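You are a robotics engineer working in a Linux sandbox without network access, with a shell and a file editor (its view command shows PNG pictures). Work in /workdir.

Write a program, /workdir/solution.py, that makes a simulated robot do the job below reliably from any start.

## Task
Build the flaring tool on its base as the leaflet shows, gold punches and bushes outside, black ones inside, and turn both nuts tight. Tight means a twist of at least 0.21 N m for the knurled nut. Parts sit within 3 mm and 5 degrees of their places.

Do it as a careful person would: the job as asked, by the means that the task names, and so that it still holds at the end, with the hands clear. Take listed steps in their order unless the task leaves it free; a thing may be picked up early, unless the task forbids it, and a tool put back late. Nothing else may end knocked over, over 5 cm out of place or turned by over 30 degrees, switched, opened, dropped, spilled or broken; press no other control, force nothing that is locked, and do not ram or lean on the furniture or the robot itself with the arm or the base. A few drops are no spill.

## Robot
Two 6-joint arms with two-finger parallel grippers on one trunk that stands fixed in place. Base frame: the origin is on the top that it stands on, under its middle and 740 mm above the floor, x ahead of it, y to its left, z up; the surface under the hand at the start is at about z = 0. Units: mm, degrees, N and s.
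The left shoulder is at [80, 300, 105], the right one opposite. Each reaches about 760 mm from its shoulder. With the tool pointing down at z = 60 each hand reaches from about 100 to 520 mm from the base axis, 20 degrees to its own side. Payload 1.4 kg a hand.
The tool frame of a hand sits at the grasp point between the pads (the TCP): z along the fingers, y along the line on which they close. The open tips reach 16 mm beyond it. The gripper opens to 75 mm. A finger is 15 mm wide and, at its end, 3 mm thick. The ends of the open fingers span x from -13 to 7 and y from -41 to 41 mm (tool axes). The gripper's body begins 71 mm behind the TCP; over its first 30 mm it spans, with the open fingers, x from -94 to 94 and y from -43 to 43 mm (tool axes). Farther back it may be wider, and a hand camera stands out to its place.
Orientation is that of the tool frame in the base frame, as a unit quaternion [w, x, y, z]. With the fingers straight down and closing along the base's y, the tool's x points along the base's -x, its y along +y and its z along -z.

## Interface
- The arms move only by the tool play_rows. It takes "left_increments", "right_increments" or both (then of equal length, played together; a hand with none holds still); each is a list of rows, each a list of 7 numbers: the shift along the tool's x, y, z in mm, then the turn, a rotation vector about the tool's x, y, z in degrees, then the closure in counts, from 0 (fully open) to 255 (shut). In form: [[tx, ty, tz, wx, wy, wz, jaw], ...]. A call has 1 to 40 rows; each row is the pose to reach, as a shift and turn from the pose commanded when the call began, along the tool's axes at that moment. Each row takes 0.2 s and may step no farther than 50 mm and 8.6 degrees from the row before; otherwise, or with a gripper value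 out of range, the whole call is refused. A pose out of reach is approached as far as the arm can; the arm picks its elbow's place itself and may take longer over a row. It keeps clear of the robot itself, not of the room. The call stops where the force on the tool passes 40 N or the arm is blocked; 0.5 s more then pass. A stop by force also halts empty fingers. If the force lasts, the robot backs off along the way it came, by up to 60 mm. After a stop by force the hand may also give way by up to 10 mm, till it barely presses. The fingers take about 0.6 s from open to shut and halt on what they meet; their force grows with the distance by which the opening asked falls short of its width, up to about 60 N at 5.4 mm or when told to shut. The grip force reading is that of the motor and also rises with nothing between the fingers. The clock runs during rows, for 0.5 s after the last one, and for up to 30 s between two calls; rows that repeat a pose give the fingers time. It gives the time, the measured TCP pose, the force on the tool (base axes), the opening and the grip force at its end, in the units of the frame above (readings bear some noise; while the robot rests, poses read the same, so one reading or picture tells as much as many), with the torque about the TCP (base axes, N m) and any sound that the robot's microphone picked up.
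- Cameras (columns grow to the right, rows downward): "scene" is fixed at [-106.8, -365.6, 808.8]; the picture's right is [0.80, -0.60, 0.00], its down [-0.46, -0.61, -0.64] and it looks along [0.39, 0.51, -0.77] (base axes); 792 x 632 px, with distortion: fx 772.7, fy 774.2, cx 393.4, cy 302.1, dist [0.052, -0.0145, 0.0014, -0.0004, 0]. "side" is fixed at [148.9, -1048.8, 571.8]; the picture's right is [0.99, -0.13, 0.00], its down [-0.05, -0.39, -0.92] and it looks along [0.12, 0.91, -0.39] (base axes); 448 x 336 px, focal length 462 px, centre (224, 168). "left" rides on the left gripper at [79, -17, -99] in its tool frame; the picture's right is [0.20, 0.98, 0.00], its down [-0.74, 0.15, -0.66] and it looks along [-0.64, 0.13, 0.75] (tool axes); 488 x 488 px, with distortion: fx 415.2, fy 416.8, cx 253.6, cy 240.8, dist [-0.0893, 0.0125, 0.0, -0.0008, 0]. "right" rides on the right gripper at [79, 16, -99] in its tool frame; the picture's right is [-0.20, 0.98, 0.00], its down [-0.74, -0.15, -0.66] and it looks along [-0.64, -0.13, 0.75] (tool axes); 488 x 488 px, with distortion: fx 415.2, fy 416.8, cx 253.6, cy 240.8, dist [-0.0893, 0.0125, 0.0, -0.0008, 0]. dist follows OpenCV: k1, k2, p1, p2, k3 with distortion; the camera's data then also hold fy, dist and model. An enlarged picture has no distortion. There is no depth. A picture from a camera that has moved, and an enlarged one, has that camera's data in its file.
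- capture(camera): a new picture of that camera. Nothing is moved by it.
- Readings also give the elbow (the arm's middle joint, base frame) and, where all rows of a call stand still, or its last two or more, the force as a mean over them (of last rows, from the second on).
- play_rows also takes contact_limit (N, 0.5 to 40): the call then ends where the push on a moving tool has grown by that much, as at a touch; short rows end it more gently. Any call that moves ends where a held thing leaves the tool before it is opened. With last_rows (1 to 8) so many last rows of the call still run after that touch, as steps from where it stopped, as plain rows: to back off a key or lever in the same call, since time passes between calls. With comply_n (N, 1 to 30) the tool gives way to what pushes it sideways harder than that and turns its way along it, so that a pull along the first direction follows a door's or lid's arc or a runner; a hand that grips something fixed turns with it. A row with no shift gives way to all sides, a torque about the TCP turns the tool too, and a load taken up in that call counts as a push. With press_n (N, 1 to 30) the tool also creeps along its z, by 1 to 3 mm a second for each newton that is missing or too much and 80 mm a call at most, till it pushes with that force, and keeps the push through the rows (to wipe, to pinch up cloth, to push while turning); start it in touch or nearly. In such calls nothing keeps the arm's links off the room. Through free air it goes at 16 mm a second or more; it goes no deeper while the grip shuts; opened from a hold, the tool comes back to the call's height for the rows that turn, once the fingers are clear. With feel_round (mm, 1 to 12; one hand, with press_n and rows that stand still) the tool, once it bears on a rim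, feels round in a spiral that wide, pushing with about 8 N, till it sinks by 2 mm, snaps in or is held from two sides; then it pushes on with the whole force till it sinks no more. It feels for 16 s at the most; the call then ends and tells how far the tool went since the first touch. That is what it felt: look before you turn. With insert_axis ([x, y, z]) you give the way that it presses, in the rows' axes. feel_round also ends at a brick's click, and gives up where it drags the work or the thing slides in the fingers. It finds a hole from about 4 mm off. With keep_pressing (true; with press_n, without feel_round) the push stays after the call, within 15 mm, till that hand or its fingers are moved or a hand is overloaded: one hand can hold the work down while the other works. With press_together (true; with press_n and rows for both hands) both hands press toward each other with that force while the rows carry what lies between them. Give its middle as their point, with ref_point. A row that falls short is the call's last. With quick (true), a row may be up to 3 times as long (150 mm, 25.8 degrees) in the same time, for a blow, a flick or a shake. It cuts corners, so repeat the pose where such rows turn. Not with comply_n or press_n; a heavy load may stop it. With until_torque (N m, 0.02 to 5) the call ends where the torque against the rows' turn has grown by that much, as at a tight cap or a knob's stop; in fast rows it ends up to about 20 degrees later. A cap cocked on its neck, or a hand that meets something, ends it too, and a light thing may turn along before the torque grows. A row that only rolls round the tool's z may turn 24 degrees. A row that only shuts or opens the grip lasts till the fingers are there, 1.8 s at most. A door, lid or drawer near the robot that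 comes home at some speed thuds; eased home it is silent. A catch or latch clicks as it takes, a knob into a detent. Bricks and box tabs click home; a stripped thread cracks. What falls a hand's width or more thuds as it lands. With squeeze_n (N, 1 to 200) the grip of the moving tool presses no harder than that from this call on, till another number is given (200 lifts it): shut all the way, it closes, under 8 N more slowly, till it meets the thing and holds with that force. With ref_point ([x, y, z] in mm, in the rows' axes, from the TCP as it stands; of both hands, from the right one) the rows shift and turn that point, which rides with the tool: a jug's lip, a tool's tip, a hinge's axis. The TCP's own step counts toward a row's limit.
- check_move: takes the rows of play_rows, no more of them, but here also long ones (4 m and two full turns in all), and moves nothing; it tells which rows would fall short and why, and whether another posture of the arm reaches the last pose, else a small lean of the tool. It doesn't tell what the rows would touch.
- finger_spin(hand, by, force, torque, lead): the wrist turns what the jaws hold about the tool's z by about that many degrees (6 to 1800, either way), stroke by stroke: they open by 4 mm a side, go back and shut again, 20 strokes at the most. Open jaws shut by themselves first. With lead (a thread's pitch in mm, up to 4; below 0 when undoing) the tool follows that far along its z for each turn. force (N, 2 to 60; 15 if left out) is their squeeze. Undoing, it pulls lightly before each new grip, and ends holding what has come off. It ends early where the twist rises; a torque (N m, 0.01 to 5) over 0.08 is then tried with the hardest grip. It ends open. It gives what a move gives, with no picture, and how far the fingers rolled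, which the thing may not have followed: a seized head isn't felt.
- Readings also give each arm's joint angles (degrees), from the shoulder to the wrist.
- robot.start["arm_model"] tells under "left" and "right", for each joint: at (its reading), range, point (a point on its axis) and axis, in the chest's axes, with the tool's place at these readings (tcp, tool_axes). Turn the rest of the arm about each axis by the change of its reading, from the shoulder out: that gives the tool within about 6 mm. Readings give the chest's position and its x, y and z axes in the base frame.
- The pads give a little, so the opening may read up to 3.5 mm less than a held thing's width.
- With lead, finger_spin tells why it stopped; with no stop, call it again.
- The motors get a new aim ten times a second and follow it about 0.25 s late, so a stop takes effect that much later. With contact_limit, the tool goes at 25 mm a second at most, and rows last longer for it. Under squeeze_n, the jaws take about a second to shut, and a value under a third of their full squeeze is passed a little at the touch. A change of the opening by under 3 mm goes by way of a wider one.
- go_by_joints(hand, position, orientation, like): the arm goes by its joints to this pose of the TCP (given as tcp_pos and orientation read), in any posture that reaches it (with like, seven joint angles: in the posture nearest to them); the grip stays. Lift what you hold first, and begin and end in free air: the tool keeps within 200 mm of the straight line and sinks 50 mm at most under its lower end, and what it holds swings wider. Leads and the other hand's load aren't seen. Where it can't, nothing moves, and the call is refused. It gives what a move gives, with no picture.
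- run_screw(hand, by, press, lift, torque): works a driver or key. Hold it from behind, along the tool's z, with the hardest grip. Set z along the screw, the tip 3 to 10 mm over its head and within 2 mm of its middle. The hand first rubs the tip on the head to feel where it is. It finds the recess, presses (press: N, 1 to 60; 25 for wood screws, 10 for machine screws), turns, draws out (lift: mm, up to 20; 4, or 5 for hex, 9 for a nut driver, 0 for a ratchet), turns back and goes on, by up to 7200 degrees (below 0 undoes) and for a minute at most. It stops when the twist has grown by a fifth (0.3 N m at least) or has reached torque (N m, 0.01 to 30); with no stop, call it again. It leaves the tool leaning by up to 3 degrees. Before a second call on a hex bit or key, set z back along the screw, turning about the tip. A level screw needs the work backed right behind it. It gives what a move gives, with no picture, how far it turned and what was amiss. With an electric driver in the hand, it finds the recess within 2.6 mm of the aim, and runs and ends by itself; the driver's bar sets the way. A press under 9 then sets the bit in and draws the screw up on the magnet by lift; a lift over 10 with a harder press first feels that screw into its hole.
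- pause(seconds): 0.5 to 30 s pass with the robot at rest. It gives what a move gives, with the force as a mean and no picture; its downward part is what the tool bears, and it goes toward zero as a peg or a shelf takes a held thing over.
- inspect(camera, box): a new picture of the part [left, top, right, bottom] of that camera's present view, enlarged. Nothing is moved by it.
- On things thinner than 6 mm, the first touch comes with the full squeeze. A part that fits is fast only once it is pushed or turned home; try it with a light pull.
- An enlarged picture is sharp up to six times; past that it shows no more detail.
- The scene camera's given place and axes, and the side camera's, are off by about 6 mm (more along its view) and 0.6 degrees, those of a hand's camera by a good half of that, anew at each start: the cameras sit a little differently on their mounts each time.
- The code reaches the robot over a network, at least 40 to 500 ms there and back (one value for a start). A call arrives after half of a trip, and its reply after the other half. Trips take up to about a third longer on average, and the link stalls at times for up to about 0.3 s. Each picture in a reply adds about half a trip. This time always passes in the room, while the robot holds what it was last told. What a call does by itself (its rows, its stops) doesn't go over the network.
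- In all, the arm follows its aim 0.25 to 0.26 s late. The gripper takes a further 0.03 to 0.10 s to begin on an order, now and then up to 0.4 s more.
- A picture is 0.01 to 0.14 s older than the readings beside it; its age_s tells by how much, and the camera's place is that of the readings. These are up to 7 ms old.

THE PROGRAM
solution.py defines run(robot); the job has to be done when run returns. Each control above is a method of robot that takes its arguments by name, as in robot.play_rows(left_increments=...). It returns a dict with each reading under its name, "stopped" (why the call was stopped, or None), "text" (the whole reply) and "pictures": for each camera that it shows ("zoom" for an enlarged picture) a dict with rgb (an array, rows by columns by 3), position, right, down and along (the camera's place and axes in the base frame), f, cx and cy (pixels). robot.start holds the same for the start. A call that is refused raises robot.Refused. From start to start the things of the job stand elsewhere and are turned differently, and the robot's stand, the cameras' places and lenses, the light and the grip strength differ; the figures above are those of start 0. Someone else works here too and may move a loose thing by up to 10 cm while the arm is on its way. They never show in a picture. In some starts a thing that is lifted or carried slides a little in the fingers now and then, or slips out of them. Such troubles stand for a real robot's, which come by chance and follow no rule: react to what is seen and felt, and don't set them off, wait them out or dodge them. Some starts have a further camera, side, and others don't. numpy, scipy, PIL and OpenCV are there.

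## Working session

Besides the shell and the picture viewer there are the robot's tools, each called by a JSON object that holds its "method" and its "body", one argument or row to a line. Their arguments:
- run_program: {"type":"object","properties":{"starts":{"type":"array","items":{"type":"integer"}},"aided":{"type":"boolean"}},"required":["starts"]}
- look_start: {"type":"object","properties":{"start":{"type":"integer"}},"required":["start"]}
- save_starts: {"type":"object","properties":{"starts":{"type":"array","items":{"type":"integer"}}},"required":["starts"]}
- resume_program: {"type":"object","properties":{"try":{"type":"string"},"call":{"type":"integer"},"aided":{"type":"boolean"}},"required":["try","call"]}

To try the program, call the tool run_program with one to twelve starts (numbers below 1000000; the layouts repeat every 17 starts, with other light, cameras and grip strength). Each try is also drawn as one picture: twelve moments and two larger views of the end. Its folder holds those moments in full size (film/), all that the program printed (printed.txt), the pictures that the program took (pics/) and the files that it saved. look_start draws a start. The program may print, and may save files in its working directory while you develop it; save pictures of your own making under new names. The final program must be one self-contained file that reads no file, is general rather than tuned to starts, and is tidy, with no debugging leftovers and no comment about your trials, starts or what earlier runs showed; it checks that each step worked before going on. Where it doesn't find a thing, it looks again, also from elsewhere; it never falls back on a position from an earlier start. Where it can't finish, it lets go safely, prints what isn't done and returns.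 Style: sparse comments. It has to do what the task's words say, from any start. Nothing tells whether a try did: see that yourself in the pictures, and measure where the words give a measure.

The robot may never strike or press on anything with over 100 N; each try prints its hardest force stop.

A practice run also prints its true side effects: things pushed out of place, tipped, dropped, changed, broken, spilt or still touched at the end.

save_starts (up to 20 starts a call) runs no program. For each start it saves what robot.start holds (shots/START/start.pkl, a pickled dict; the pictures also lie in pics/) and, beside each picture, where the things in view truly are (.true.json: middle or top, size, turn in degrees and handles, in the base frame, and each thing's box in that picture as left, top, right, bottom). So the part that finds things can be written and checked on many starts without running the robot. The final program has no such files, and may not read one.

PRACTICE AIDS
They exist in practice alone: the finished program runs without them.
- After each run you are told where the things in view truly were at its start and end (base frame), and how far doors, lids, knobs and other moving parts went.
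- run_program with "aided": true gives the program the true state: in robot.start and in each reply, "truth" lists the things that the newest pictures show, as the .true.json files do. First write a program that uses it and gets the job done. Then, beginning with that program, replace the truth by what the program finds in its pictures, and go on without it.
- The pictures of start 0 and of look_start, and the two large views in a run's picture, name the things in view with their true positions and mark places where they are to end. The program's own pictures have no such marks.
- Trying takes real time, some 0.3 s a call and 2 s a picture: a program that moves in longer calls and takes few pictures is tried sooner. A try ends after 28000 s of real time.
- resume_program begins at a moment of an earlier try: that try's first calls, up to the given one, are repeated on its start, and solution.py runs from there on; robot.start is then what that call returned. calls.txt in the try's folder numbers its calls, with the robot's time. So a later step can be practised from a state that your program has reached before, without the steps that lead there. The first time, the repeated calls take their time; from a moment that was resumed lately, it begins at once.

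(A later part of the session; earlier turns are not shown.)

```bash
cd /workdir; cat src/a_geo.py src/b_shapes.py src/d_arm.py
```

```text
import copy
import functools
import itertools

import cv2
import numpy as np
from numpy.linalg import inv, norm
from scipy.spatial.transform import Rotation


# ---------------------------------------------------------------- geometry (mm, degrees)

def shift(x=0.0, y=0.0, z=0.0):
    x, y, z = np.broadcast_arrays(x, y, z)
    T = np.tile(np.eye(4), x.shape + (1, 1))
    T[..., 0, 3], T[..., 1, 3], T[..., 2, 3] = x, y, z
    return T


def turn(axis, angle):
    a = np.radians(angle)
    i, j = (axis + 1) % 3, (axis + 2) % 3
    T = np.tile(np.eye(4), np.shape(a) + (1, 1))
    T[..., i, i] = T[..., j, j] = np.cos(a)
    T[..., j, i], T[..., i, j] = np.sin(a), -np.sin(a)
    return T


def frame(R, p):
    T = np.eye(4)
    T[:3, :3], T[:3, 3] = R, p
    return T


def flat(x, y, z, yaw):
    return shift(x, y, z) @ turn(2, yaw)


def from_twist(v):
    return frame(Rotation.from_rotvec(v[3:], degrees=True).as_matrix(), v[:3])


def twist(T):
    return np.concatenate([T[..., :3, 3], Rotation.from_matrix(T[..., :3, :3]).as_rotvec(degrees=True)], -1)


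def apply(T, P):
    return np.asarray(P, float) @ np.swapaxes(T[..., :3, :3], -1, -2) + (
        T[..., None, :3, 3] if T.ndim > 2 else T[:3, 3])


def unit(v):
    return v / np.maximum(norm(v, axis=-1, keepdims=True), 1e-12)


def heading(v):
    return np.degrees(np.arctan2(v[..., 1], v[..., 0]))


def angle(a, b):
    return np.degrees(np.arccos(np.clip((unit(a) * unit(b)).sum(-1), -1, 1)))


def wrap(a, period=360):
    return (a + period / 2) % period - period / 2


def grid(*axes):
    return np.array(list(itertools.product(*axes)), float).T


def along(a, b):
    """A frame midway between two points whose z runs from the first to the second."""
    z = unit(b - a)
    x = unit(np.cross(z, np.eye(3)[np.argmin(abs(z))]))
    return frame(np.stack([x, np.cross(z, x), z], 1), (a + b) / 2)


UP = np.array([0.0, 0.0, 1.0])
DOWN = turn(1, 180)


class Solid:
    """A box, or a cylinder about its z axis."""

    def __init__(self, T, half, rounded=False):
        self.T, self.half, self.rounded = T, np.array(half, float), rounded
        self.extent = abs(T[:3, :3]) @ self.half

    def moved(self, T):
        return Solid(T @ self.T, self.half, self.rounded)

    def local(self, P):
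        return (P - self.T[:3, 3]) @ self.T[:3, :3]

    def distance(self, P):
        L = self.local(P)
        d = abs(L) - self.half
        if self.rounded:
            d = np.stack([np.hypot(L[..., 0], L[..., 1]) - self.half[0], d[..., 2]], -1)
        return norm(np.maximum(d, 0), axis=-1) + np.minimum(d.max(-1), 0)

    def blocks(self, P, eye, shrink=0.0):
        o = self.local(P)
        d = self.local(eye) - o
        d = np.where(abs(d) < 1e-9, 1e-9, d)
        half = self.half - shrink
        a, b = (-half - o) / d, (half - o) / d
        near, far = np.minimum(a, b).max(-1), np.maximum(a, b).min(-1)
        if self.rounded:
            dd = (d[..., :2] ** 2).sum(-1)
            mid = -(o[..., :2] * d[..., :2]).sum(-1) / dd
            w = np.sqrt(np.maximum(mid ** 2 - ((o[..., :2] ** 2).sum(-1) - half[0] ** 2) / dd, 0))
            near, far = np.maximum(near, mid - w), np.minimum(far, mid + w)
        return np.maximum(near, 0) < np.minimum(far, 1)

    def corners(self):
        if self.rounded:
            a, z = grid(np.arange(16) * np.pi / 8, (-1, 1))
            return apply(self.T, np.stack([np.cos(a), np.sin(a), z], 1) * self.half)
        return apply(self.T, grid((-1, 1), (-1, 1), (-1, 1)).T * self.half)


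def box(lo, hi):
    lo, hi = np.array(lo, float), np.array(hi, float)
    return Solid(shift(*(lo + hi) / 2), (hi - lo) / 2)


def rod(a, b, r):
    a, b = np.array(a, float), np.array(b, float)
    return Solid(along(a, b), (r, r, norm(b - a) / 2), True)


def clearance(P, radii, solids, cap=12.0, floor=0.0):
    """Least gap between each set of spheres P[i] and the solids or the table."""
    gap = np.minimum((P[..., 2] - radii - floor).min(-1), cap)
    reach = radii.max() + cap
    lo, hi = P.min(1) - reach, P.max(1) + reach
    for s in solids:
        c = s.T[:3, 3]
        rows = np.flatnonzero(((c + s.extent > lo) & (c - s.extent < hi)).all(1) & (gap > -1))
        if len(rows):
            i, j = np.nonzero(P[rows, :, 2] < c[2] + s.extent[2] + radii + cap)
            np.minimum.at(gap, rows[i], s.distance(P[rows[i], j]) - radii[j])
    return gap
from a_geo import *


# ---------------------------------------------------------------- the parts

class Shape:
    """Boxes, turned bodies (x, y, profile of radius and height), holes (x, y, z, radius, chamfer), printed lines."""

    def __init__(self, name, colour, boxes=(), turned=(), holes=(), lines=(), pitch=0.25):
        self.name, self.colour, self.pitch, self.holes = name, colour, pitch, holes
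        self.solids = [box(lo, hi) for lo, hi in boxes]
        self.barrels = []
        edges = []
        for lo, hi in boxes:
            for k, si, sj in itertools.product(range(3), (0, 1), (0, 1)):
                i, j = (k + 1) % 3, (k + 2) % 3
                t = np.arange(lo[k] + 1, hi[k] - 1, pitch)
                P = np.zeros((len(t), 3))
                P[:, k], P[:, i], P[:, j] = t, (lo, hi)[si][i], (lo, hi)[sj][j]
                e = np.eye(3)
                edges.append(np.stack(np.broadcast_arrays(P, e[k], e[i] * (2 * si - 1), e[j] * (2 * sj - 1)), 1))
        for x, y, profile in turned:
            p = np.array(profile, float)
            d = unit(np.diff(p, axis=0))
            for k in range(1, len(p) - 1):
                if d[k - 1, 0] * d[k, 1] > d[k - 1, 1] * d[k, 0]:
                    edges.append(self.circle(x, y, *p[k], (d[k - 1, 1], -d[k - 1, 0]), (d[k, 1], -d[k, 0])))
                else:
                    edges.append(self.circle(x, y, *p[k], *[(1, 0)] * 2))
            for k in range(1, len(p) - 2):
                (r, z0), (r1, z1) = p[k], p[k + 1]
                if r == r1 and z1 - z0 > 2:
                    self.barrels.append((x, y, r, z0, z1))
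                    self.solids.append(rod((x, y, p[k - 1, 1]), (x, y, p[k + 2, 1]), r))
        for x, y, z, r, chamfer in holes:
            edges.append(self.circle(x, y, r + chamfer, z, (0, 1), (0, 1)))
            if chamfer:
                edges.append(self.circle(x, y, r, z - chamfer, (-0.6, 0.8), (-0.6, 0.8)))
        for a, b in np.array(lines, float):
            P = np.linspace(a, b, int(norm(b - a) / pitch))
            edges.append(np.stack(np.broadcast_arrays(P, unit(b - a), UP, UP), 1))
        self.edges = np.concatenate(edges)
        self.hull = np.concatenate([s.corners() for s in self.solids])
        self.lo, self.hi = self.hull.min(0), self.hull.max(0)
        self.round, self.width = not boxes, 2 * self.hi[1]

    def circle(self, x, y, r, z, *normals):
        a = np.arange(0, 2 * np.pi, self.pitch / r)
        e = np.stack([np.cos(a), np.sin(a), 0 * a], 1)
        return np.stack([e * r + (x, y, z), np.cross(UP, e)] + [e * u + UP * v for u, v in normals], 1)

    def outline(self, eye, spacing):
        """Points and tangents of the edges that face an eye."""
        E = self.edges[::max(1, round(spacing / self.pitch))]
        sight = unit(eye - E[:, 0])
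        E = E[((E[:, 2:] * sight[:, None]).sum(-1) > 0.03).any(1)]
        P, tangent = [E[:, 0]], [E[:, 1]]
        for x, y, r, z0, z1 in self.barrels:
            far, z = np.hypot(eye[0] - x, eye[1] - y), np.arange(z0 + 0.5, z1 - 0.3, spacing)
            for a in np.arctan2(eye[1] - y, eye[0] - x) + np.arccos(min(r / far, 1)) * np.array([-1, 1]):
                P.append(np.stack(np.broadcast_arrays(x + r * np.cos(a), y + r * np.sin(a), z), 1))
                tangent.append(np.tile(UP, (len(z), 1)))
        return np.concatenate(P), np.concatenate(tangent)


def pin(name, colour, side, grip, bore=(), shank=0):
    """A turned part; side lists radius and height from the bottom up, grip is where the jaws take it."""
    top = side[-1][1]
    shape = Shape(name, colour, turned=[(0, 0, [(0, 0)] + side + [(0, top)])], holes=[(0, 0, top, *bore)] if bore else [])
    shape.grip, shape.shank = grip, shank
    shape.spheres = np.c_[shape.hull[::2] * (0.95, 0.95, 1), np.full(len(shape.hull) // 2, 1.5)]
    return shape


def plate(name, colour, size, holes, turned=()):
    x, y, z = size
    shape = Shape(name, colour, [((-x / 2, -y / 2, 0), (x / 2, y / 2, z))], turned,
                  [(s * u, 0, z, r, 0.9) for u, r in holes for s in (-1, 1)], pitch=0.5)
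    shape.grip = z / 2
    shape.spheres = grid(np.linspace(3 - x / 2, x / 2 - 3, int(x / 10)), np.linspace(3 - y / 2, y / 2 - 3, 5),
                         [4.5], [5]).T
    return shape


POST, PIN, OUTER, INNER, POST_TOP = 80, 50, 33, 11, 117
BASE = plate("base", "black", (200, 90, 22), [(PIN, 5.15)],
             [(s * POST, 0, [(0, 22), (7, 22), (7, 97), (5, 98.8), (5, 114.5), (4, POST_TOP), (0, POST_TOP)])
              for s in (-1, 1)])
DIE_PLATE = plate("die plate", "steel", (120, 40, 14), [(PIN, 5.15), (OUTER, 5.15), (INNER, 5.15)])
PUNCH_PLATE = plate("punch plate", "red", (196, 44, 14), [(POST, 7.3), (OUTER, 4.15), (INNER, 4.15)])
BACKING_PLATE = plate("backing plate", "steel", (196, 44, 8), [(POST, 7.3)])
DOWEL = pin("dowel", "steel", [(3.85, 0), (5, 1.15), (5, 38.85), (3.85, 40)], 32, shank=16)
COLLAR = pin("collar", "gold", [(14, 0), (14, 9.5), (13.5, 10)], 5.5, (7.25, 0.9))
SPRING = pin("spring", "blue", [(12.5, 0), (12.5, 2.2), (12, 2.2), (12, 35.8), (12.5, 35.8), (12.5, 38)], 27, (7.5, 0))
NUT = pin("nut", "black", [(10.4, 0), (10.4, 5), (15.6, 5), (15.6, 16)], 10.5, (5.2, 0.9))
BUSH = {c: pin(c + " bush", c, [(4.2, 0), (5, 0.8), (5, 13), (7, 13), (7, 22.2), (6.2, 23)], 18.5, (1.3, 0), 13)
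        for c in ("gold", "black")}
PUNCH = {c: pin(c + " punch", c, [(0.5, 0), (1.5, 1.9), (1.5, 12.3), (2.6, 12.3), (4, 13.5), (4, 30), (6, 30),
                                  (6, 39.2), (5.2, 40)], 35, shank=30) for c in ("gold", "black")}
GUIDE = pin("guide post", "steel", [(7, 0), (7, 97)], 58)
PLATES = [DIE_PLATE, PUNCH_PLATE, BACKING_PLATE]
PINS = [DOWEL, COLLAR, SPRING, NUT, *BUSH.values(), *PUNCH.values()]
BOARD = Shape("board", "wood", [((-104, -104, 0), (104, 104, 35))], pitch=0.5,
              holes=[(-26, y, 35, 4.2, 0.9) for y in (-78, -26, 26, 78)] + [(26, y, 35, 5.2, 0.9) for y in (-78, 78)])
BOARD_STOCK = ([(BUSH["gold" if y > 0 else "black"], -78, y, 22) for y in (-78, -26, 26, 78)]
               + [(shape, x, s * y, 35) for shape, x, y in ((COLLAR, 26, 26), (SPRING, 78, 26), (NUT, 78, 78))
                  for s in (-1, 1)])
RACK = Shape("rack", "wood", [((-118, -105, 0), (118, 105, 11))] + [((-118, y - 6, 11), (118, y + 6, 22)) for y in (-25, 25)],
             pitch=0.5)
LEAFLET = Shape("leaflet", "paper", [((0, -209, -2), (298, 209, 0))], pitch=1.0,
                lines=[((8, y, 0), (268, y, 0)) for y in (-199, -100, 0, 100, 199)]
                + [((x, -199, 0), (x, 199, 0)) for x in (8, 95, 182, 268)])
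LEAFLET_SLANT = turn(1, -60.5)


class Thing:
    staged = 0

    def __init__(self, shape, T, on=None):
        self.shape, self.T, self.on = shape, T, on

    @property
    def centre(self):
        return apply(self.T, (self.shape.lo + self.shape.hi) / 2)

    def solids(self):
        return [s.moved(self.T) for s in self.shape.solids]


def lies(shape, T):
    return shape.round and abs(T[2, 2]) < 0.94


def solids_of(things):
    return [s for t in things for s in t.solids()]
from c_vision import *


# ---------------------------------------------------------------- the arms

JOINT_LO, JOINT_HI = np.array([-100, -70, 18, -86, -80, -116]), np.array([100, 110, 165, 86.5, 80, 116])
SHOULDER, UPPER_ARM, FOREARM, CRANK, WRIST, TOOL = 20.1, 263.7, 252.1, 13.73, 73.4, (44.0, 0.0, 166.3)
TIP, FULL_OPEN = 16.0, 75.0
TIPS = np.array([0, 0, TIP])
# Sections of a finger: z, least x, thickness.
FINGER = np.array([(16, -5, 2.8), (6, -14.5, 4.8), (-10, -29, 7.6), (-25, -43, 14), (-42, -63, 21),
                   (-51, -93, 26), (-62, -93, 26)])
FINGER_FRONT = 5.5


def finger_spheres():
    rows = []
    for z in (15.6, 12, 6, 0, -8, -16, -25, -34, -42, -51, -60):
        back, thick = (np.interp(-z, -FINGER[:, 0], FINGER[:, k]) for k in (1, 2))
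        margin = 0.4 + (15.6 - z) * 0.05
        for x in np.linspace(back, FINGER_FRONT, int((FINGER_FRONT - back) / (4 + margin * 2)) + 2):
            rows += [(x, y, z, margin) for y in np.linspace(margin * 0.8, thick, 2 + int(thick / 13))]
    return np.array(rows)


def body_spheres(side):
    rows = [(x, y, -73, 14) for x in np.linspace(-83, -3, 8) for y in np.linspace(-34, 34, 7)]
    rows += [(-44, 0, z, 36) for z in (-105, -130)] + [(-44, y, -166, 42) for y in (-15, 15)]
    rows += [(87, -18 * side, -107, 21)] + [(x, -0.2 * x * side, -120, 14) for x in (0, 20, 40, 60, 75)]
    return np.array(rows, float)


FINGER_SPHERES = finger_spheres()
LINK_SPHERES = {1: [(0, 0, z, 52) for z in (60, 130, 200, 264)],
                2: [(-60, 0, z, 50) for z in (30, 90, 150, 200, 245)] + [(0, 0, 0, 52)],
                3: [(0, 0, 30, 42), (-45, 0, 73, 42), (45, 0, 73, 42)]}


class Trouble(Exception):
    """A step that did not work and may be tried again."""


def chain(q):
    """The frames of the links and of the tool, seen from the arm's own base."""
    q = np.moveaxis(np.asarray(q, float), -1, 0)
    crank = np.radians(CRANK)
    L = [turn(2, q[0]) @ shift(x=SHOULDER)]
    L.append(L[0] @ turn(1, q[1]))
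    L.append(L[1] @ shift(z=UPPER_ARM) @ turn(1, q[2]))
    L.append(L[2] @ shift(-FOREARM * np.sin(crank), 0, FOREARM * np.cos(crank)) @ turn(1, q[3]))
    L.append(L[3] @ shift(z=WRIST) @ turn(0, q[4]))
    return L + [L[4] @ turn(2, q[5]) @ shift(*TOOL)]


def unchain(T):
    W = T[..., :3, 3] - T[..., :3, :3] @ TOOL
    yaw = heading(W)
    R = turn(2, -yaw) @ T
    pitch = np.arctan2(R[..., 0, 2], R[..., 2, 2]) % (2 * np.pi)
    r = np.hypot(W[..., 0], W[..., 1]) - SHOULDER - WRIST * np.sin(pitch)
    z = W[..., 2] - WRIST * np.cos(pitch)
    bent = np.arccos(np.clip((r * r + z * z - UPPER_ARM ** 2 - FOREARM ** 2) / (2 * UPPER_ARM * FOREARM), -1, 1))
    q1 = np.degrees(np.arctan2(r, z) - np.arctan2(FOREARM * np.sin(bent), UPPER_ARM + FOREARM * np.cos(bent)))
    q2 = np.degrees(bent) + CRANK
    return np.stack([yaw, q1, q2, np.degrees(pitch) - q1 - q2, -np.degrees(np.arcsin(R[..., 1, 2].clip(-1, 1))),
                     np.degrees(np.arctan2(R[..., 1, 0], R[..., 1, 1]))], -1)


def jaw_counts(width):
    return int(round(255 * (1 - np.clip(width / FULL_OPEN, 0, 1))))


class Arm:
    """Joint angles and poses are true ones, but for aim and read, which are as the motors count them.

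    errors: six joint offsets, four sags, shift and turn of the camera, tilt and shift of the base.
    """

    def __init__(self, robot, name):
        self.robot, self.name, self.side = robot, name, 1 if name == "left" else -1
        self.axis = np.array([60.0, 300.0 * self.side, 105.0])
        self.jaw, self.held, self.grasp, self.load = 0, None, None, None
        self.take(robot.start)
        self.lose_track()
        picture = robot.start["pictures"][name]
        self.lens = np.array([picture["f"], picture["cx"], picture["cy"], len(picture["rgb"])])
        self.given_mount = inv(shift(*self.axis) @ chain(self.read)[-1]) @ camera_pose(picture)
        self.errors = np.zeros(21)
        self.body = body_spheres(self.side)
        self.rest = np.array([42.0 * self.side, -35, 115, 76, 0, 0])

    def take(self, reply):
        self.reply = reply
        R = Rotation.from_quat(np.roll(reply[self.name + "_orientation"], -1)).as_matrix()
        self.read = unchain(frame(R, reply[self.name + "_tcp_pos"] - self.axis))

    @property
    def width(self):
        return self.reply[self.name + "_width"]

    @property
    def mount(self):
        about_tips = shift(z=TIP) @ from_twist(np.r_[0, 0, 0, self.errors[13:16]]) @ shift(z=-TIP)
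        return about_tips @ shift(*self.errors[10:13]) @ self.given_mount

    @property
    def stand(self):
        return from_twist(np.r_[self.axis + self.errors[18:], self.errors[16:18], 0])

    @property
    def q(self):
        return self.read + self.bend(self.read)

    @property
    def pose(self):
        return self.links(self.q)[-1]

    def links(self, q):
        stand = self.stand
        return [stand @ T for T in chain(q)]

    def solve(self, T):
        return unchain(inv(self.stand) @ T)

    def slack(self, q):
        """Degrees left to the nearest joint limit."""
        q = q - self.errors[:6] - np.r_[0, self.errors[6:10], 0] * (0, 8, 4, 0, 0, 0)
        return np.minimum(q - JOINT_LO, JOINT_HI - q).min(-1)

    def gravity(self, q):
        L = chain(q)
        at = [T[..., :3, 3] for T in L]
        masses = [(1.4, (at[1] + at[2]) / 2), (1.0, (at[2] + at[3]) / 2), (0.8, (at[3] + at[4]) / 2),
                  (0.8, at[4] + 70 * L[5][..., :3, 2])]
        return np.stack([sum(m * (np.cross(p - at[j], -0.00981 * UP) * L[j][..., :3, int(j < 4)]).sum(-1)
                             for m, p in masses[j - 1:]) for j in range(1, 5)], -1)

    def bend(self, q):
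        """True less read joint angles: an offset and a sag under the arm's weight."""
        out = np.zeros(np.shape(q)) + self.errors[:6]
        out[..., 1:5] += self.errors[6:10] * self.gravity(q)
        return out

    def as_read(self, q):
        return q - self.bend(q - self.bend(q))

    def hand_spheres(self, width):
        half = FINGER_SPHERES + (0, width / 2, 0, 0)
        return np.concatenate([half, half * (1, -1, 1, 1), self.body])

    def hand_hulls(self, T):
        hulls = [apply(T, grid((-94, 8), (-46, 46), (-68, -85)).T)]
        for sign, (a, b) in itertools.product((-1, 1), zip(FINGER, FINGER[1:])):
            hulls.append(apply(T, [(x, sign * (self.width / 2 + y), z) for z, back, thick in (a, b)
                                   for x in (back, FINGER_FRONT) for y in (0, thick)]))
        return hulls

    def hand_solids(self, T):
        parts = [box((-94, -46, -85), (8, 46, -62))]
        for sign, (a, b) in itertools.product((-1, 1), zip(FINGER, FINGER[1:])):
            near, far = sorted((sign * self.width / 2, sign * (self.width / 2 + b[2])))
            parts.append(box((b[1], near, b[0]), (FINGER_FRONT, far, a[0])))
        return [s.moved(T) for s in parts]

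    def solids(self, margin=0.0):
        L = self.links(self.q)
        at = [T[:3, 3] for T in L]
        knee = apply(L[2], (-60, 0, 0))
        parts = [rod(self.axis * (1, 1, 0), self.axis + 40 * UP, 58), rod(at[1], apply(L[1], (0, 0, 310)), 52),
                 rod(knee - 40 * L[2][:3, 2], at[3] + 35 * L[2][:3, 2], 52),
                 box((-88, -45, -35), (88, 45, 110)).moved(L[3]),
                 box((-96, -66, -170), (10, 66, -20)).moved(L[5]), box((-45, -50, -25), (9, 50, 17)).moved(L[5]),
                 box((0, -34, -130), (104, 34, -90)).moved(L[5])]
        return [Solid(s.T, s.half + margin, s.rounded) for s in parts]

    def gaps(self, q, solids, width, load=None, brush=0.0):
        """Clearance of the arm and its load at each row of joint angles; the fingertips may brush the table."""
        L = self.links(q)
        S = self.hand_spheres(width) if load is None else np.concatenate([self.hand_spheres(width), load])
        P = [apply(L[5], S[:, :3])] + [apply(L[k], np.array(v)[:, :3]) for k, v in LINK_SPHERES.items()]
        radii = np.concatenate([S[:, 3]] + [np.array(v)[:, 3] for v in LINK_SPHERES.values()])
        gap = clearance(np.concatenate(P, 1), radii, solids, floor=-brush * (radii < 1.7))
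        folded = q[:, 2] > 110
        own = apply(inv(L[1][folded]) @ L[5][folded], S[:, :3])
        own[..., 2] -= own[..., 2].clip(-60, UPPER_ARM)
        gap[folded] = np.minimum(gap[folded], (norm(own, axis=2) - S[:, 3]).min(1) - 54)
        return gap

    def play(self, aims, **options):
        """Sends rows; returns why the arm stopped, if it did."""
        for first in range(0, len(aims), 40):
            part = np.array(aims[first:first + 40])
            rows = twist(inv(chain(self.aim)[-1]) @ chain(part)[-1]).round(3).tolist()
            self.take(self.robot.play_rows(**{self.name + "_increments": [r + [self.jaw] for r in rows]}, **options))
            stopped = self.reply["stopped"] or ("out of reach" in self.reply["text"] and "out of reach")
            if stopped:
                self.aim = self.stopped_at(np.concatenate([[self.aim], part]), stopped)
                return stopped
            self.aim = part[-1]
        return None

    def stopped_at(self, aims, why):
        """A stop at a touch leaves the command on the rows' line; any other leaves it near the reading."""
        q = np.concatenate([np.linspace(a, b, 12) for a, b in zip(aims, aims[1:])])
        miss = norm(apply(chain(q)[-1], TIPS[None])[:, 0] - apply(chain(self.read)[-1], TIPS), axis=1)
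        if "contact" in why and miss.min() < 6:
            self.doubt[:3, :3] += 0.5 * np.eye(3)
            return q[miss.argmin()]
        self.lose_track()
        return self.aim

    def lose_track(self):
        self.aim, self.doubt = self.read, np.diag([9.0] * 3 + [0.6] * 3)
        self.doubt_at = chain(self.aim)[-1][:3, 3]

    def resync(self):
        """After a free move: weighs the reading against the pose that is believed to be commanded."""
        A, R = chain(self.aim)[-1], chain(self.read)[-1]
        lever = np.eye(6)
        lever[:3, 3:] = np.radians(np.cross(np.eye(3), A[:3, 3] - self.doubt_at)).T
        about = shift(*A[:3, 3])
        miss = twist(inv(about) @ R @ inv(A) @ about)
        doubt = lever @ self.doubt @ lever.T + np.diag([0.01 + 20 * (norm(miss[:3]) > 8)] * 3 + [0.0005] * 3)
        gain = doubt @ inv(doubt + np.diag([3.0] * 3 + [0.25] * 3))
        self.aim = unchain(about @ from_twist(gain @ miss) @ inv(about) @ A)
        self.doubt, self.doubt_at = doubt - gain @ doubt, A[:3, 3]

    def follow(self, path, step=44.0, hold=1, degrees=7.6, **options):
        """Goes through waypoints in joint space, easing in and out."""
        path = np.concatenate([[self.aim], self.as_read(np.array(path))])

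        def between(t):
            return np.stack([np.interp(t, np.arange(len(path)), q) for q in path.T], -1)

        at = np.linspace(0, len(path) - 1, 1 + max(60, 3 * len(path)))
        T = chain(between(at))[-1]
        d = twist(inv(T[:-1]) @ T[1:])
        rows = np.r_[0, np.cumsum(np.maximum(norm(d[:, :3], axis=1) / step, norm(d[:, 3:], axis=1) / degrees) + 1e-9)]
        n = int(rows[-1] + 0.95) + 1
        pace = np.minimum(1, 0.55 * np.minimum(np.arange(1, n + 1), np.arange(n, 0, -1)))
        aims = between(np.interp(np.cumsum(pace) / pace.sum() * rows[-1], rows, at))
        return self.play(list(aims) + [aims[-1]] * hold, **options)

    def line(self, T, start=None):
        start = self.pose if start is None else start
        d = twist(inv(start) @ T)
        n = int(max(norm(d[:3]) / 10, norm(d[3:]) / 4)) + 1
        return self.solve(np.array([start @ from_twist(d * (k + 1) / n) for k in range(n)]))

    def slide(self, T, step=12.0, **options):
        return self.follow(self.line(T), step, 0, **options)

    def settle(self, T, within=0.5, tries=6):
        """Nudges the fingertips to a pose; the joints stick, so each nudge adds what is still missing."""
        goal = self.as_read(self.solve(T))
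        nudge = np.zeros(6)
        for _ in range(tries):
            miss = norm((apply(self.pose, TIPS) - apply(T, TIPS)) * (1, 1, 0.6))
            if miss < within:
                break
            if miss > 8 or abs(goal + nudge - self.aim).max() > 3:
                self.slide(T, 5)
            else:
                nudge = np.clip(nudge + 0.6 * (goal - self.read), -0.8, 0.8)
                self.play([goal + nudge] * 2)

    def set_jaws(self, width, **options):
        self.jaw = jaw_counts(width)
        return self.play([self.aim], **options)

    def look(self, box=None):
        if box is None:
            picture = self.robot.capture(camera=self.name)["pictures"][self.name]
        else:
            picture = self.robot.inspect(camera=self.name, box=[int(v) for v in box])["pictures"]["zoom"]
        return self.view_of(picture)

    def look_at(self, thing, margin=12.0):
        """A picture that is enlarged as far as the thing allows."""
        camera = self.pose @ self.mount
        P = apply(inv(camera) @ thing.T, thing.shape.hull)
        uv = P[:, :2] / np.maximum(P[:, 2:], 20) * self.lens[0] + self.lens[1:3]
        side = max(np.ptp(uv, axis=0).max() + 2 * margin * self.lens[0] / norm(P.mean(0)), 170)
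        if side > 0.75 * self.lens[3]:
            return self.look()
        corner = np.clip((uv.min(0) + uv.max(0) - side) / 2, 0, self.lens[3] - side)
        return self.look(np.r_[corner, corner + side])

    def view_of(self, picture):
        self.read = unchain(shift(*-self.axis) @ camera_pose(picture) @ inv(self.given_mount))
        view = View(picture)
        view.arm, view.read = self, self.read
        self.repose(view)
        view.mask = cv2.dilate(view.paint(self.hand_hulls(view.tool)), np.ones((3, 3)),
                               iterations=int(1 + view.f[0] / 200))
        return view

    def repose(self, view):
        view.tool = self.links(view.read + self.bend(view.read))[-1]
        view.T = view.tool @ self.mount
```

```bash
cd /workdir; cat src/c_vision.py src/e_paths.py src/f_calib.py
```

```text
from b_shapes import *


# ---------------------------------------------------------------- pictures and model fitting

def camera_pose(picture):
    u, _, vt = np.linalg.svd(np.array([picture["right"], picture["down"], picture["along"]], float).T)
    return frame(u @ vt, picture["position"])


class View:
    def __init__(self, picture, T=None):
        self.T = camera_pose(picture) if T is None else T
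        self.f = np.array([picture["f"], picture.get("fy", picture["f"])])
        self.c = np.array([picture["cx"], picture["cy"]])
        self.dist, self.arm = picture.get("dist"), None
        self.rgb = np.asarray(picture["rgb"], np.uint8)
        self.size = np.array(self.rgb.shape[1::-1])
        self.mask = np.zeros(self.rgb.shape[:2], np.uint8)

    @property
    def eye(self):
        return self.T[:3, 3]

    def tone(self):
        return cv2.GaussianBlur(16 * np.sqrt(self.rgb.astype(np.float32) + 8), (0, 0), 0.7)

    def lens(self, x):
        if self.dist is not None:
            k1, k2, p1, p2, k3 = self.dist
            a, b = x[..., 0], x[..., 1]
            r = a * a + b * b
            k = 1 + np.minimum(r, 1.5) * (k1 + np.minimum(r, 1.5) * (k2 + r * k3))
            x = np.stack([a * k + 2 * p1 * a * b + p2 * (r + 2 * a * a),
                          b * k + 2 * p2 * a * b + p1 * (r + 2 * b * b)], -1)
        return x * self.f + self.c

    def project(self, P):
        X = (P - self.eye) @ self.T[:3, :3]
        return self.lens(np.clip(X[..., :2] / np.maximum(X[..., 2:], 1), -6, 6))

    def ray(self, uv):
        x = (uv - self.c) / self.f
        for _ in range(6):
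            x = x - (self.lens(x) - uv) / self.f
        return unit(np.concatenate([x, np.ones_like(x[..., :1])], -1) @ self.T[:3, :3].T)

    def ground(self, uv, z=0.0):
        d = self.ray(uv)
        return self.eye + d * (z - self.eye[2]) / np.minimum(d[..., 2:], -0.02)

    def scale(self, point):
        return self.f[0] / norm(point - self.eye)

    def shows(self, uv, border=3):
        ok = ((uv > border) & (uv < self.size - 1 - border)).all(-1)
        ok[ok] = self.mask[uv[ok, 1].astype(int), uv[ok, 0].astype(int)] == 0
        return ok

    def paint(self, hulls, canvas=None):
        """The silhouette of convex bodies, each given by its corners."""
        canvas = np.zeros_like(self.mask) if canvas is None else canvas
        for H in hulls:
            H = H[(H - self.eye) @ self.T[:3, 2] > 8]
            if len(H) > 2:
                cv2.fillConvexPoly(canvas, cv2.convexHull(np.int32(self.project(H) * 4)), 1, shift=2)
        return canvas

    def filled(self, other):
        """This view with its masked parts taken from another view of the same camera."""
        out = copy.copy(self)
        out.rgb, out.mask = np.where(self.mask[..., None], other.rgb, self.rgb), self.mask & other.mask
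        return out

    def cover(self, things):
        return self.paint([s.corners() for s in solids_of(things)])

    def profiles(self, uv, n, reach):
        s = np.arange(-reach - 1, reach + 1.01, 0.5)
        total = 0
        for side in (-1.5, 0, 1.5):
            at = np.float32(uv[:, None] + s[:, None] * n[:, None] + side * (n[:, None, ::-1] * (1, -1)))
            total = total + cv2.remap(self.tone, at[..., 0], at[..., 1], cv2.INTER_LINEAR,
                                      borderMode=cv2.BORDER_REPLICATE) / 3
        return s[1:-1], np.sqrt(((total[:, 2:] - total[:, :-2]) ** 2).mean(2))

    def edge_peaks(self, uv, n, reach):
        s, g = self.profiles(uv, n, np.ceil(reach) + 1)
        left, mid, right = g[:, :-2], g[:, 1:-1], g[:, 2:]
        peak = (mid >= left) & (mid > right) & (mid > 2)
        offset = s[1:-1] + 0.25 * (left - right) / np.minimum(left - 2 * mid + right, -1e-6)
        return np.where(peak, offset, 0), np.where(peak, mid / (mid + 6), 0)


def hidden(P, eye, solids, shrink=0.0):
    out = np.zeros(len(P), bool)
    if len(P):
        sight = unit(P - eye)
        axis = unit(sight.mean(0))
        cone = angle(sight, axis).max()
        for s in solids:
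            to = s.T[:3, 3] - eye
            if angle(to, axis) < cone + 90 * norm(s.half) / norm(to):
                out |= s.blocks(P, eye, shrink)
    return out


def visible_edges(view, things, others=(), pixels=4.0):
    spacing = pixels / view.scale(things[0].centre)
    P, tangent = [], []
    for t in things:
        p, d = t.shape.outline(apply(inv(t.T), view.eye), spacing)
        P.append(apply(t.T, p))
        tangent.append(d @ t.T[:3, :3].T)
    P, tangent = np.concatenate(P), np.concatenate(tangent)
    ok = view.shows(view.project(P))
    P, tangent = P[ok], tangent[ok]
    ok = ~hidden(P + unit(view.eye - P) * 1.2, view.eye, solids_of(things) + list(others), 0.3)
    P, tangent = P[ok], tangent[ok]
    uv = view.project(P)
    return P, uv, unit(view.project(P + 0.05 * tangent) - uv)[:, ::-1] * (-1, 1)


def balance(n):
    """Each edge's direction bin, and a weight that keeps long straight edges from outvoting the rest."""
    bins = np.round(heading(n) / 22.5).astype(int) % 8
    weight = (np.bincount(bins, minlength=8)[bins] + 4.0) ** -0.7
    return bins, weight / weight.sum()


def best_shifts(view, uv, n, reach, count):
    """The shifts of the picture, within reach, that lay most of these edges on edges."""
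    if not hasattr(view, "fields"):
        tone = cv2.GaussianBlur(view.tone, (0, 0), 1.2)
        gx, gy = cv2.Sobel(tone, -1, 1, 0) / 8, cv2.Sobel(tone, -1, 0, 1) / 8
        xx, xy, yy = (gx * gx).mean(2), (gx * gy).mean(2), (gy * gy).mean(2)
        view.fields = [np.where(view.mask, 0.1, (xx * c * c + 2 * xy * c * s + yy * s * s) ** 2 / (xx + yy + 6) ** 2)
                       .astype(np.float32)
                       for c, s in zip(np.cos(np.arange(8) * np.pi / 8), np.sin(np.arange(8) * np.pi / 8))]
    votes = np.zeros((2 * reach + 1,) * 2, np.float32)
    bins, weight = balance(n)
    for k in np.unique(bins):
        field, total = np.pad(view.fields[k], reach, constant_values=0.1), 0 * votes
        for u, v in np.round(uv[bins == k]).astype(int):
            total += field[v:v + 2 * reach + 1, u:u + 2 * reach + 1]
        votes += total * weight[bins == k][0]
    v, u = np.nonzero(votes >= cv2.dilate(votes, np.ones((7, 7))))
    return [(votes[v[k], u[k]], np.array([u[k], v[k]]) - reach) for k in np.argsort(-votes[v, u])[:count]]


class Fit:
    """Lays the edges of a rigid group of things on the edges in a view.

    spread is the prior spread (or covariance) of a shift and a turn along the given axes; reach is how
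    far (mm) the edges may be off. With search (mm), the best few shifts of some tries are each followed up.
    """

    def __init__(self, view, things, spread, others=(), axes=np.eye(3), reach=2.5, search=0.0, tries=(np.zeros(6),),
                 keep=3):
        self.view, self.things, self.others, self.pivot = view, things, others, frame(axes, things[0].centre)
        C = np.diag(np.square(spread, dtype=float)) if np.ndim(spread) == 1 else spread
        starts = self.coarse(search, tries, C[:3, :3], keep) if search else []
        results = [self.refine(x, inv(C), reach) for x in starts or [np.zeros(6)]]
        self.score, self.support, self.x, self.info, self.uv, self.like = max(
            results, key=lambda r: r[0] - 0.003 * r[2] @ inv(C) @ r[2])
        self.move, self.count, self.covariance = self.moved(self.x), len(self.like), inv(self.info + inv(C))
        self.T = self.move @ things[0].T

    def moved(self, x):
        return self.pivot @ from_twist(x) @ inv(self.pivot)

    def edges(self, x, pixels):
        D = self.moved(x)
        return visible_edges(self.view, [Thing(t.shape, D @ t.T) for t in self.things], self.others, pixels)

    def coarse(self, search, tries, C, keep):
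        view, found, starts = self.view, [], []
        for x in tries:
            P, uv, n = self.edges(x, 5)
            if len(P) > 5:
                centre = P.mean(0)
                J = (view.project(centre + self.pivot[:3, :3].T) - view.project(centre)).T
                gain = C @ J.T @ inv(J @ C @ J.T + 0.01 * np.eye(2))
                found += [(votes, x + np.r_[gain @ d, 0, 0, 0])
                          for votes, d in best_shifts(view, uv, n, int(search * view.scale(centre)) + 1, keep)]
        found.sort(key=lambda f: -f[0])
        for votes, x in found:
            if len(starts) < keep and votes > 0.6 * found[0][0] and all(norm(x - s) > 2 for s in starts):
                starts.append(x)
        return starts

    def refine(self, x, prior, reach):
        view, F = self.view, self.pivot
        scale = view.scale(F[:3, 3])
        for shrink in (1, 0.6, 0.35, 0.15, 0):
            P, uv, n = self.edges(x, 4)
            if not len(P):
                return 0.0, 0.0, x, np.zeros((6, 6)), uv, np.zeros(0)
            width = max(reach * shrink * scale, 1.3, 0.2 * scale)
            offset, strength = view.edge_peaks(uv, n, width)
            P = apply(inv(F @ from_twist(x)), P)
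            at = [(view.project(apply(F @ from_twist(x + d), P)) * n).sum(1) for d in np.eye(7, 6, -1) * 0.01]
            J, first = (np.array(at[1:]) - at[0]).T / 0.01, x
            for _ in range(4):
                error = offset - (J @ (x - first))[:, None]
                like = strength * np.exp(-2 * (error / width) ** 2)
                pick = np.arange(len(P)), like.argmax(1)
                weight = like[pick] / (4 + width ** 2 / 2)
                info = (J.T * weight) @ J
                x = x + np.linalg.solve(info + prior, J.T @ (weight * error[pick]) - prior @ x)
        weight = balance(n)[1]
        return weight @ like[pick], weight @ (like[pick] > 0.15), x, info, uv, like[pick]


def spins(axis, most, step=1.5):
    return [np.r_[0, 0, 0, a * unit(axis)] for a in np.linspace(-most, most, 1 + 2 * int(most / step))]
from d_arm import *


# ---------------------------------------------------------------- free moves and viewpoints

JOINT_WEIGHT = np.array([1.0, 1.0, 0.8, 0.6, 0.6, 0.5])


def travel(a, b):
    return norm((a - b) * JOINT_WEIGHT, axis=-1)


def path_is_free(arm, way, solids, ends):
    """Far from its two ends a path needs more room than the ends themselves have."""
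    q = np.concatenate([np.linspace(a, b, int(travel(a, b) / 1.5) + 2) for a, b in zip(way, way[1:])])
    tcp = arm.links(q)[-1][:, :3, 3]
    need = np.minimum(9, np.minimum(ends[0] - 0.8 + 0.1 * norm(tcp - tcp[0], axis=1),
                                    ends[1] - 0.8 + 0.1 * norm(tcp - tcp[-1], axis=1)))
    return all((arm.gaps(q[k::5], solids, arm.width, arm.load) >= need[k::5]).all() for k in range(min(5, len(q))))


def route(arm, start, goal, solids):
    ends = arm.gaps(np.array([start, goal]), solids, arm.width, arm.load)

    def raised(q, by):
        T = shift(z=by) @ arm.links(q)[-1]
        up = arm.solve(T)
        if arm.slack(up) < 0:
            up = np.clip(up, JOINT_LO + arm.errors[:6], JOINT_HI + arm.errors[:6] - 2)
        return up

    def tucked(q):
        return np.array([q[0], -15, 100, 75, q[4], q[5]])

    leave = [[], [raised(start, 35)], [raised(start, 80)], [raised(start, 130)], [raised(start, 60), tucked(start)]]
    enter = [[], [raised(goal, 35)], [raised(goal, 80)], [raised(goal, 130)], [tucked(goal), raised(goal, 60)]]
    ways = [np.array([start] + a + b + [goal]) for a in leave for b in enter]
    ways.sort(key=lambda w: travel(w[1:], w[:-1]).sum())
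    for way in ways:
        if path_is_free(arm, way, solids, ends):
            return way[1:]
    rng = np.random.default_rng(0)
    for _ in range(150):
        via = [np.clip(q + rng.normal(0, 1, 6) * (12, 12, 12, 12, 20, 30) - (0, 10, 0, 0, 0, 0),
                       JOINT_LO + 6, JOINT_HI - 6) for q in (start, goal)]
        if path_is_free(arm, np.array([start] + via + [goal]), solids, ends):
            return via + [goal]
    raise Trouble("no free path for the %s arm" % arm.name)


def viewpoints(arm, point, distances):
    """Joint angles that show a point above the fingers, and the slant of each line of sight."""
    yaw, pitch, lean, far = grid(np.arange(0, 360, 15), (-30, -15, 0, 15, 30), (-30, -15, 0, 15, 30), distances)
    T = turn(2, yaw) @ DOWN @ turn(1, pitch) @ turn(0, lean)
    at = arm.mount[:3, 3] + far[:, None] * (arm.mount[:3, :3] @ unit(np.array([0, -0.2, 1])))
    T[:, :3, 3] = point - (T[:, :3, :3] @ at[..., None])[..., 0]
    q = arm.solve(T)
    ok = arm.slack(q) > 2
    eyes = (T[ok] @ arm.mount)[:, :3, 3]
    return q[ok], eyes, angle(eyes - point, UP)


def first_free(arm, q, cost, solids, width, need=9.0, load=None):
    order = np.argsort(cost)
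    order = order[np.isfinite(cost[order])]
    for part in np.array_split(order, len(order) // 60 + 1) if len(order) else ():
        free = part[arm.gaps(q[part], solids, width, load) >= need]
        if len(free):
            return free[0]
    return None
from e_paths import *


# ---------------------------------------------------------------- calibration

ERROR_SPREAD = np.r_[1.2, 1.2, 1.2, 2, 2, 2.5, 0.05, 0.08, 0.5, 0.6, [4.0] * 3, [0.3] * 3, 0.35, 0.35, 2, 2, 0.7]
ARM_NOISE = np.r_[[0.5] * 3, [0.12] * 3]


class Fingertips:
    """The outline that the two fingers show to their own camera."""
    CORNERS = np.array([(-29.3, 0.8, -10.6), (-14.8, 0, 5.4), (-5.1, 0, 15.6), (5.3, 0, 15.4), (5.4, 2.8, 16),
                        (5.3, 4.8, 5.4), (5.3, 7.4, -9.6)])
    lo = hi = np.array([0, 0, TIP])
    solids = ()

    def __init__(self, width):
        ends = [(self.CORNERS + (0, width / 2, 0)) * (1, s, 1) for s in (-1, 1)]
        self.sides = [(a, b) for e in ends for a, b in zip(e, e[1:])]

    def outline(self, eye, spacing):
        t = np.linspace(0.15, 0.85, 8)[:, None]
        return (np.concatenate([a + (b - a) * t for a, b in self.sides]),
                np.repeat([unit(b - a) for a, b in self.sides], len(t), 0))


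def fit_fingertips(view):
    view.mask[:] = 0
    tips = Thing(Fingertips(view.arm.width), view.tool)
    sight = unit(tips.centre - view.eye) @ view.tool[:3, :3]
    return Fit(view, [tips], (8, 8, 8, 0.01, 0.01, 0.01), axes=view.tool[:3, :3], reach=1.0, search=11,
               tries=[np.r_[d * sight, 0, 0, 0] for d in np.arange(-18, 19, 1.5)])


class Calibration:
    """Finds joint offsets, sag and camera mounts from views of things that lie flat on the table."""

    def __init__(self, arms):
        self.arms, self.marks, self.sights = arms, [], []
        self.centre = {arm: np.zeros(21) for arm in arms}
        self.spread = {arm: ERROR_SPREAD.copy() for arm in arms}

    def set_mount(self, arm, fit):
        arm.errors[10:13] -= twist(inv(fit.pivot) @ fit.move @ fit.pivot)[:3]
        self.centre[arm][10:13], self.spread[arm][10:13] = arm.errors[10:13], 0.05

    def landmark(self, T):
        self.marks.append((twist(T)[[0, 1, 5]],) * 2)
        return len(self.marks) - 1

    def pose(self, mark):
        x, y, yaw = self.marks[mark][1]
        return flat(x, y, 0, yaw)

    def add(self, view, mark, fit):
        seen = fit.move @ fit.pivot
        lever = np.eye(6)
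        lever[:3, 3:] = np.radians(np.cross(np.eye(3), seen[:3, 3] - view.tool[:3, 3])).T
        C = inv(fit.info + 1e-3 * np.eye(6)) + lever * ARM_NOISE ** 2 @ lever.T
        self.sights.append((view.arm, view.read, mark, inv(view.T) @ seen, inv(fit.T) @ seen,
                            np.linalg.cholesky(inv(C)).T))

    def misfit(self, x):
        marks = x[42:].reshape(-1, 3)
        out = []
        for arm, errors in zip(self.arms, x[:42].reshape(2, 21)):
            arm.errors = errors
            own = [s[1:] for s in self.sights if s[0] is arm]
            if own:
                q, mark, seen, offset, weight = map(np.array, zip(*own))
                T = flat(*marks[mark, :2].T, 0, marks[mark, 2]) @ offset
                d = twist(inv(arm.links(q + arm.bend(q))[-1] @ arm.mount @ seen) @ T)
                out.append((weight @ d[..., None])[..., 0])
        return np.concatenate(out)

    def solve(self):
        centre = np.concatenate([self.centre[a] for a in self.arms] + [m[0] for m in self.marks])
        prior = 1 / np.concatenate([self.spread[a] for a in self.arms] + [(15, 15, 2)] * len(self.marks)) ** 2
        x = np.concatenate([a.errors for a in self.arms] + [m[1] for m in self.marks])
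        for k in range(4):
            r = self.misfit(x)
            weight = np.repeat(1 / (1 + (r * r).sum(1) / 30) if k else np.ones(len(r)), 6)
            J = np.stack([(self.misfit(x + d) - r).ravel() for d in np.eye(len(x)) * 1e-3], 1) / 1e-3
            x = x - np.linalg.solve(J.T * weight @ J + np.diag(prior), J.T @ (weight * r.ravel()) + prior * (x - centre))
        self.marks = [(m[0], now) for m, now in zip(self.marks, x[42:].reshape(-1, 3))]
        return self.misfit(x)
```

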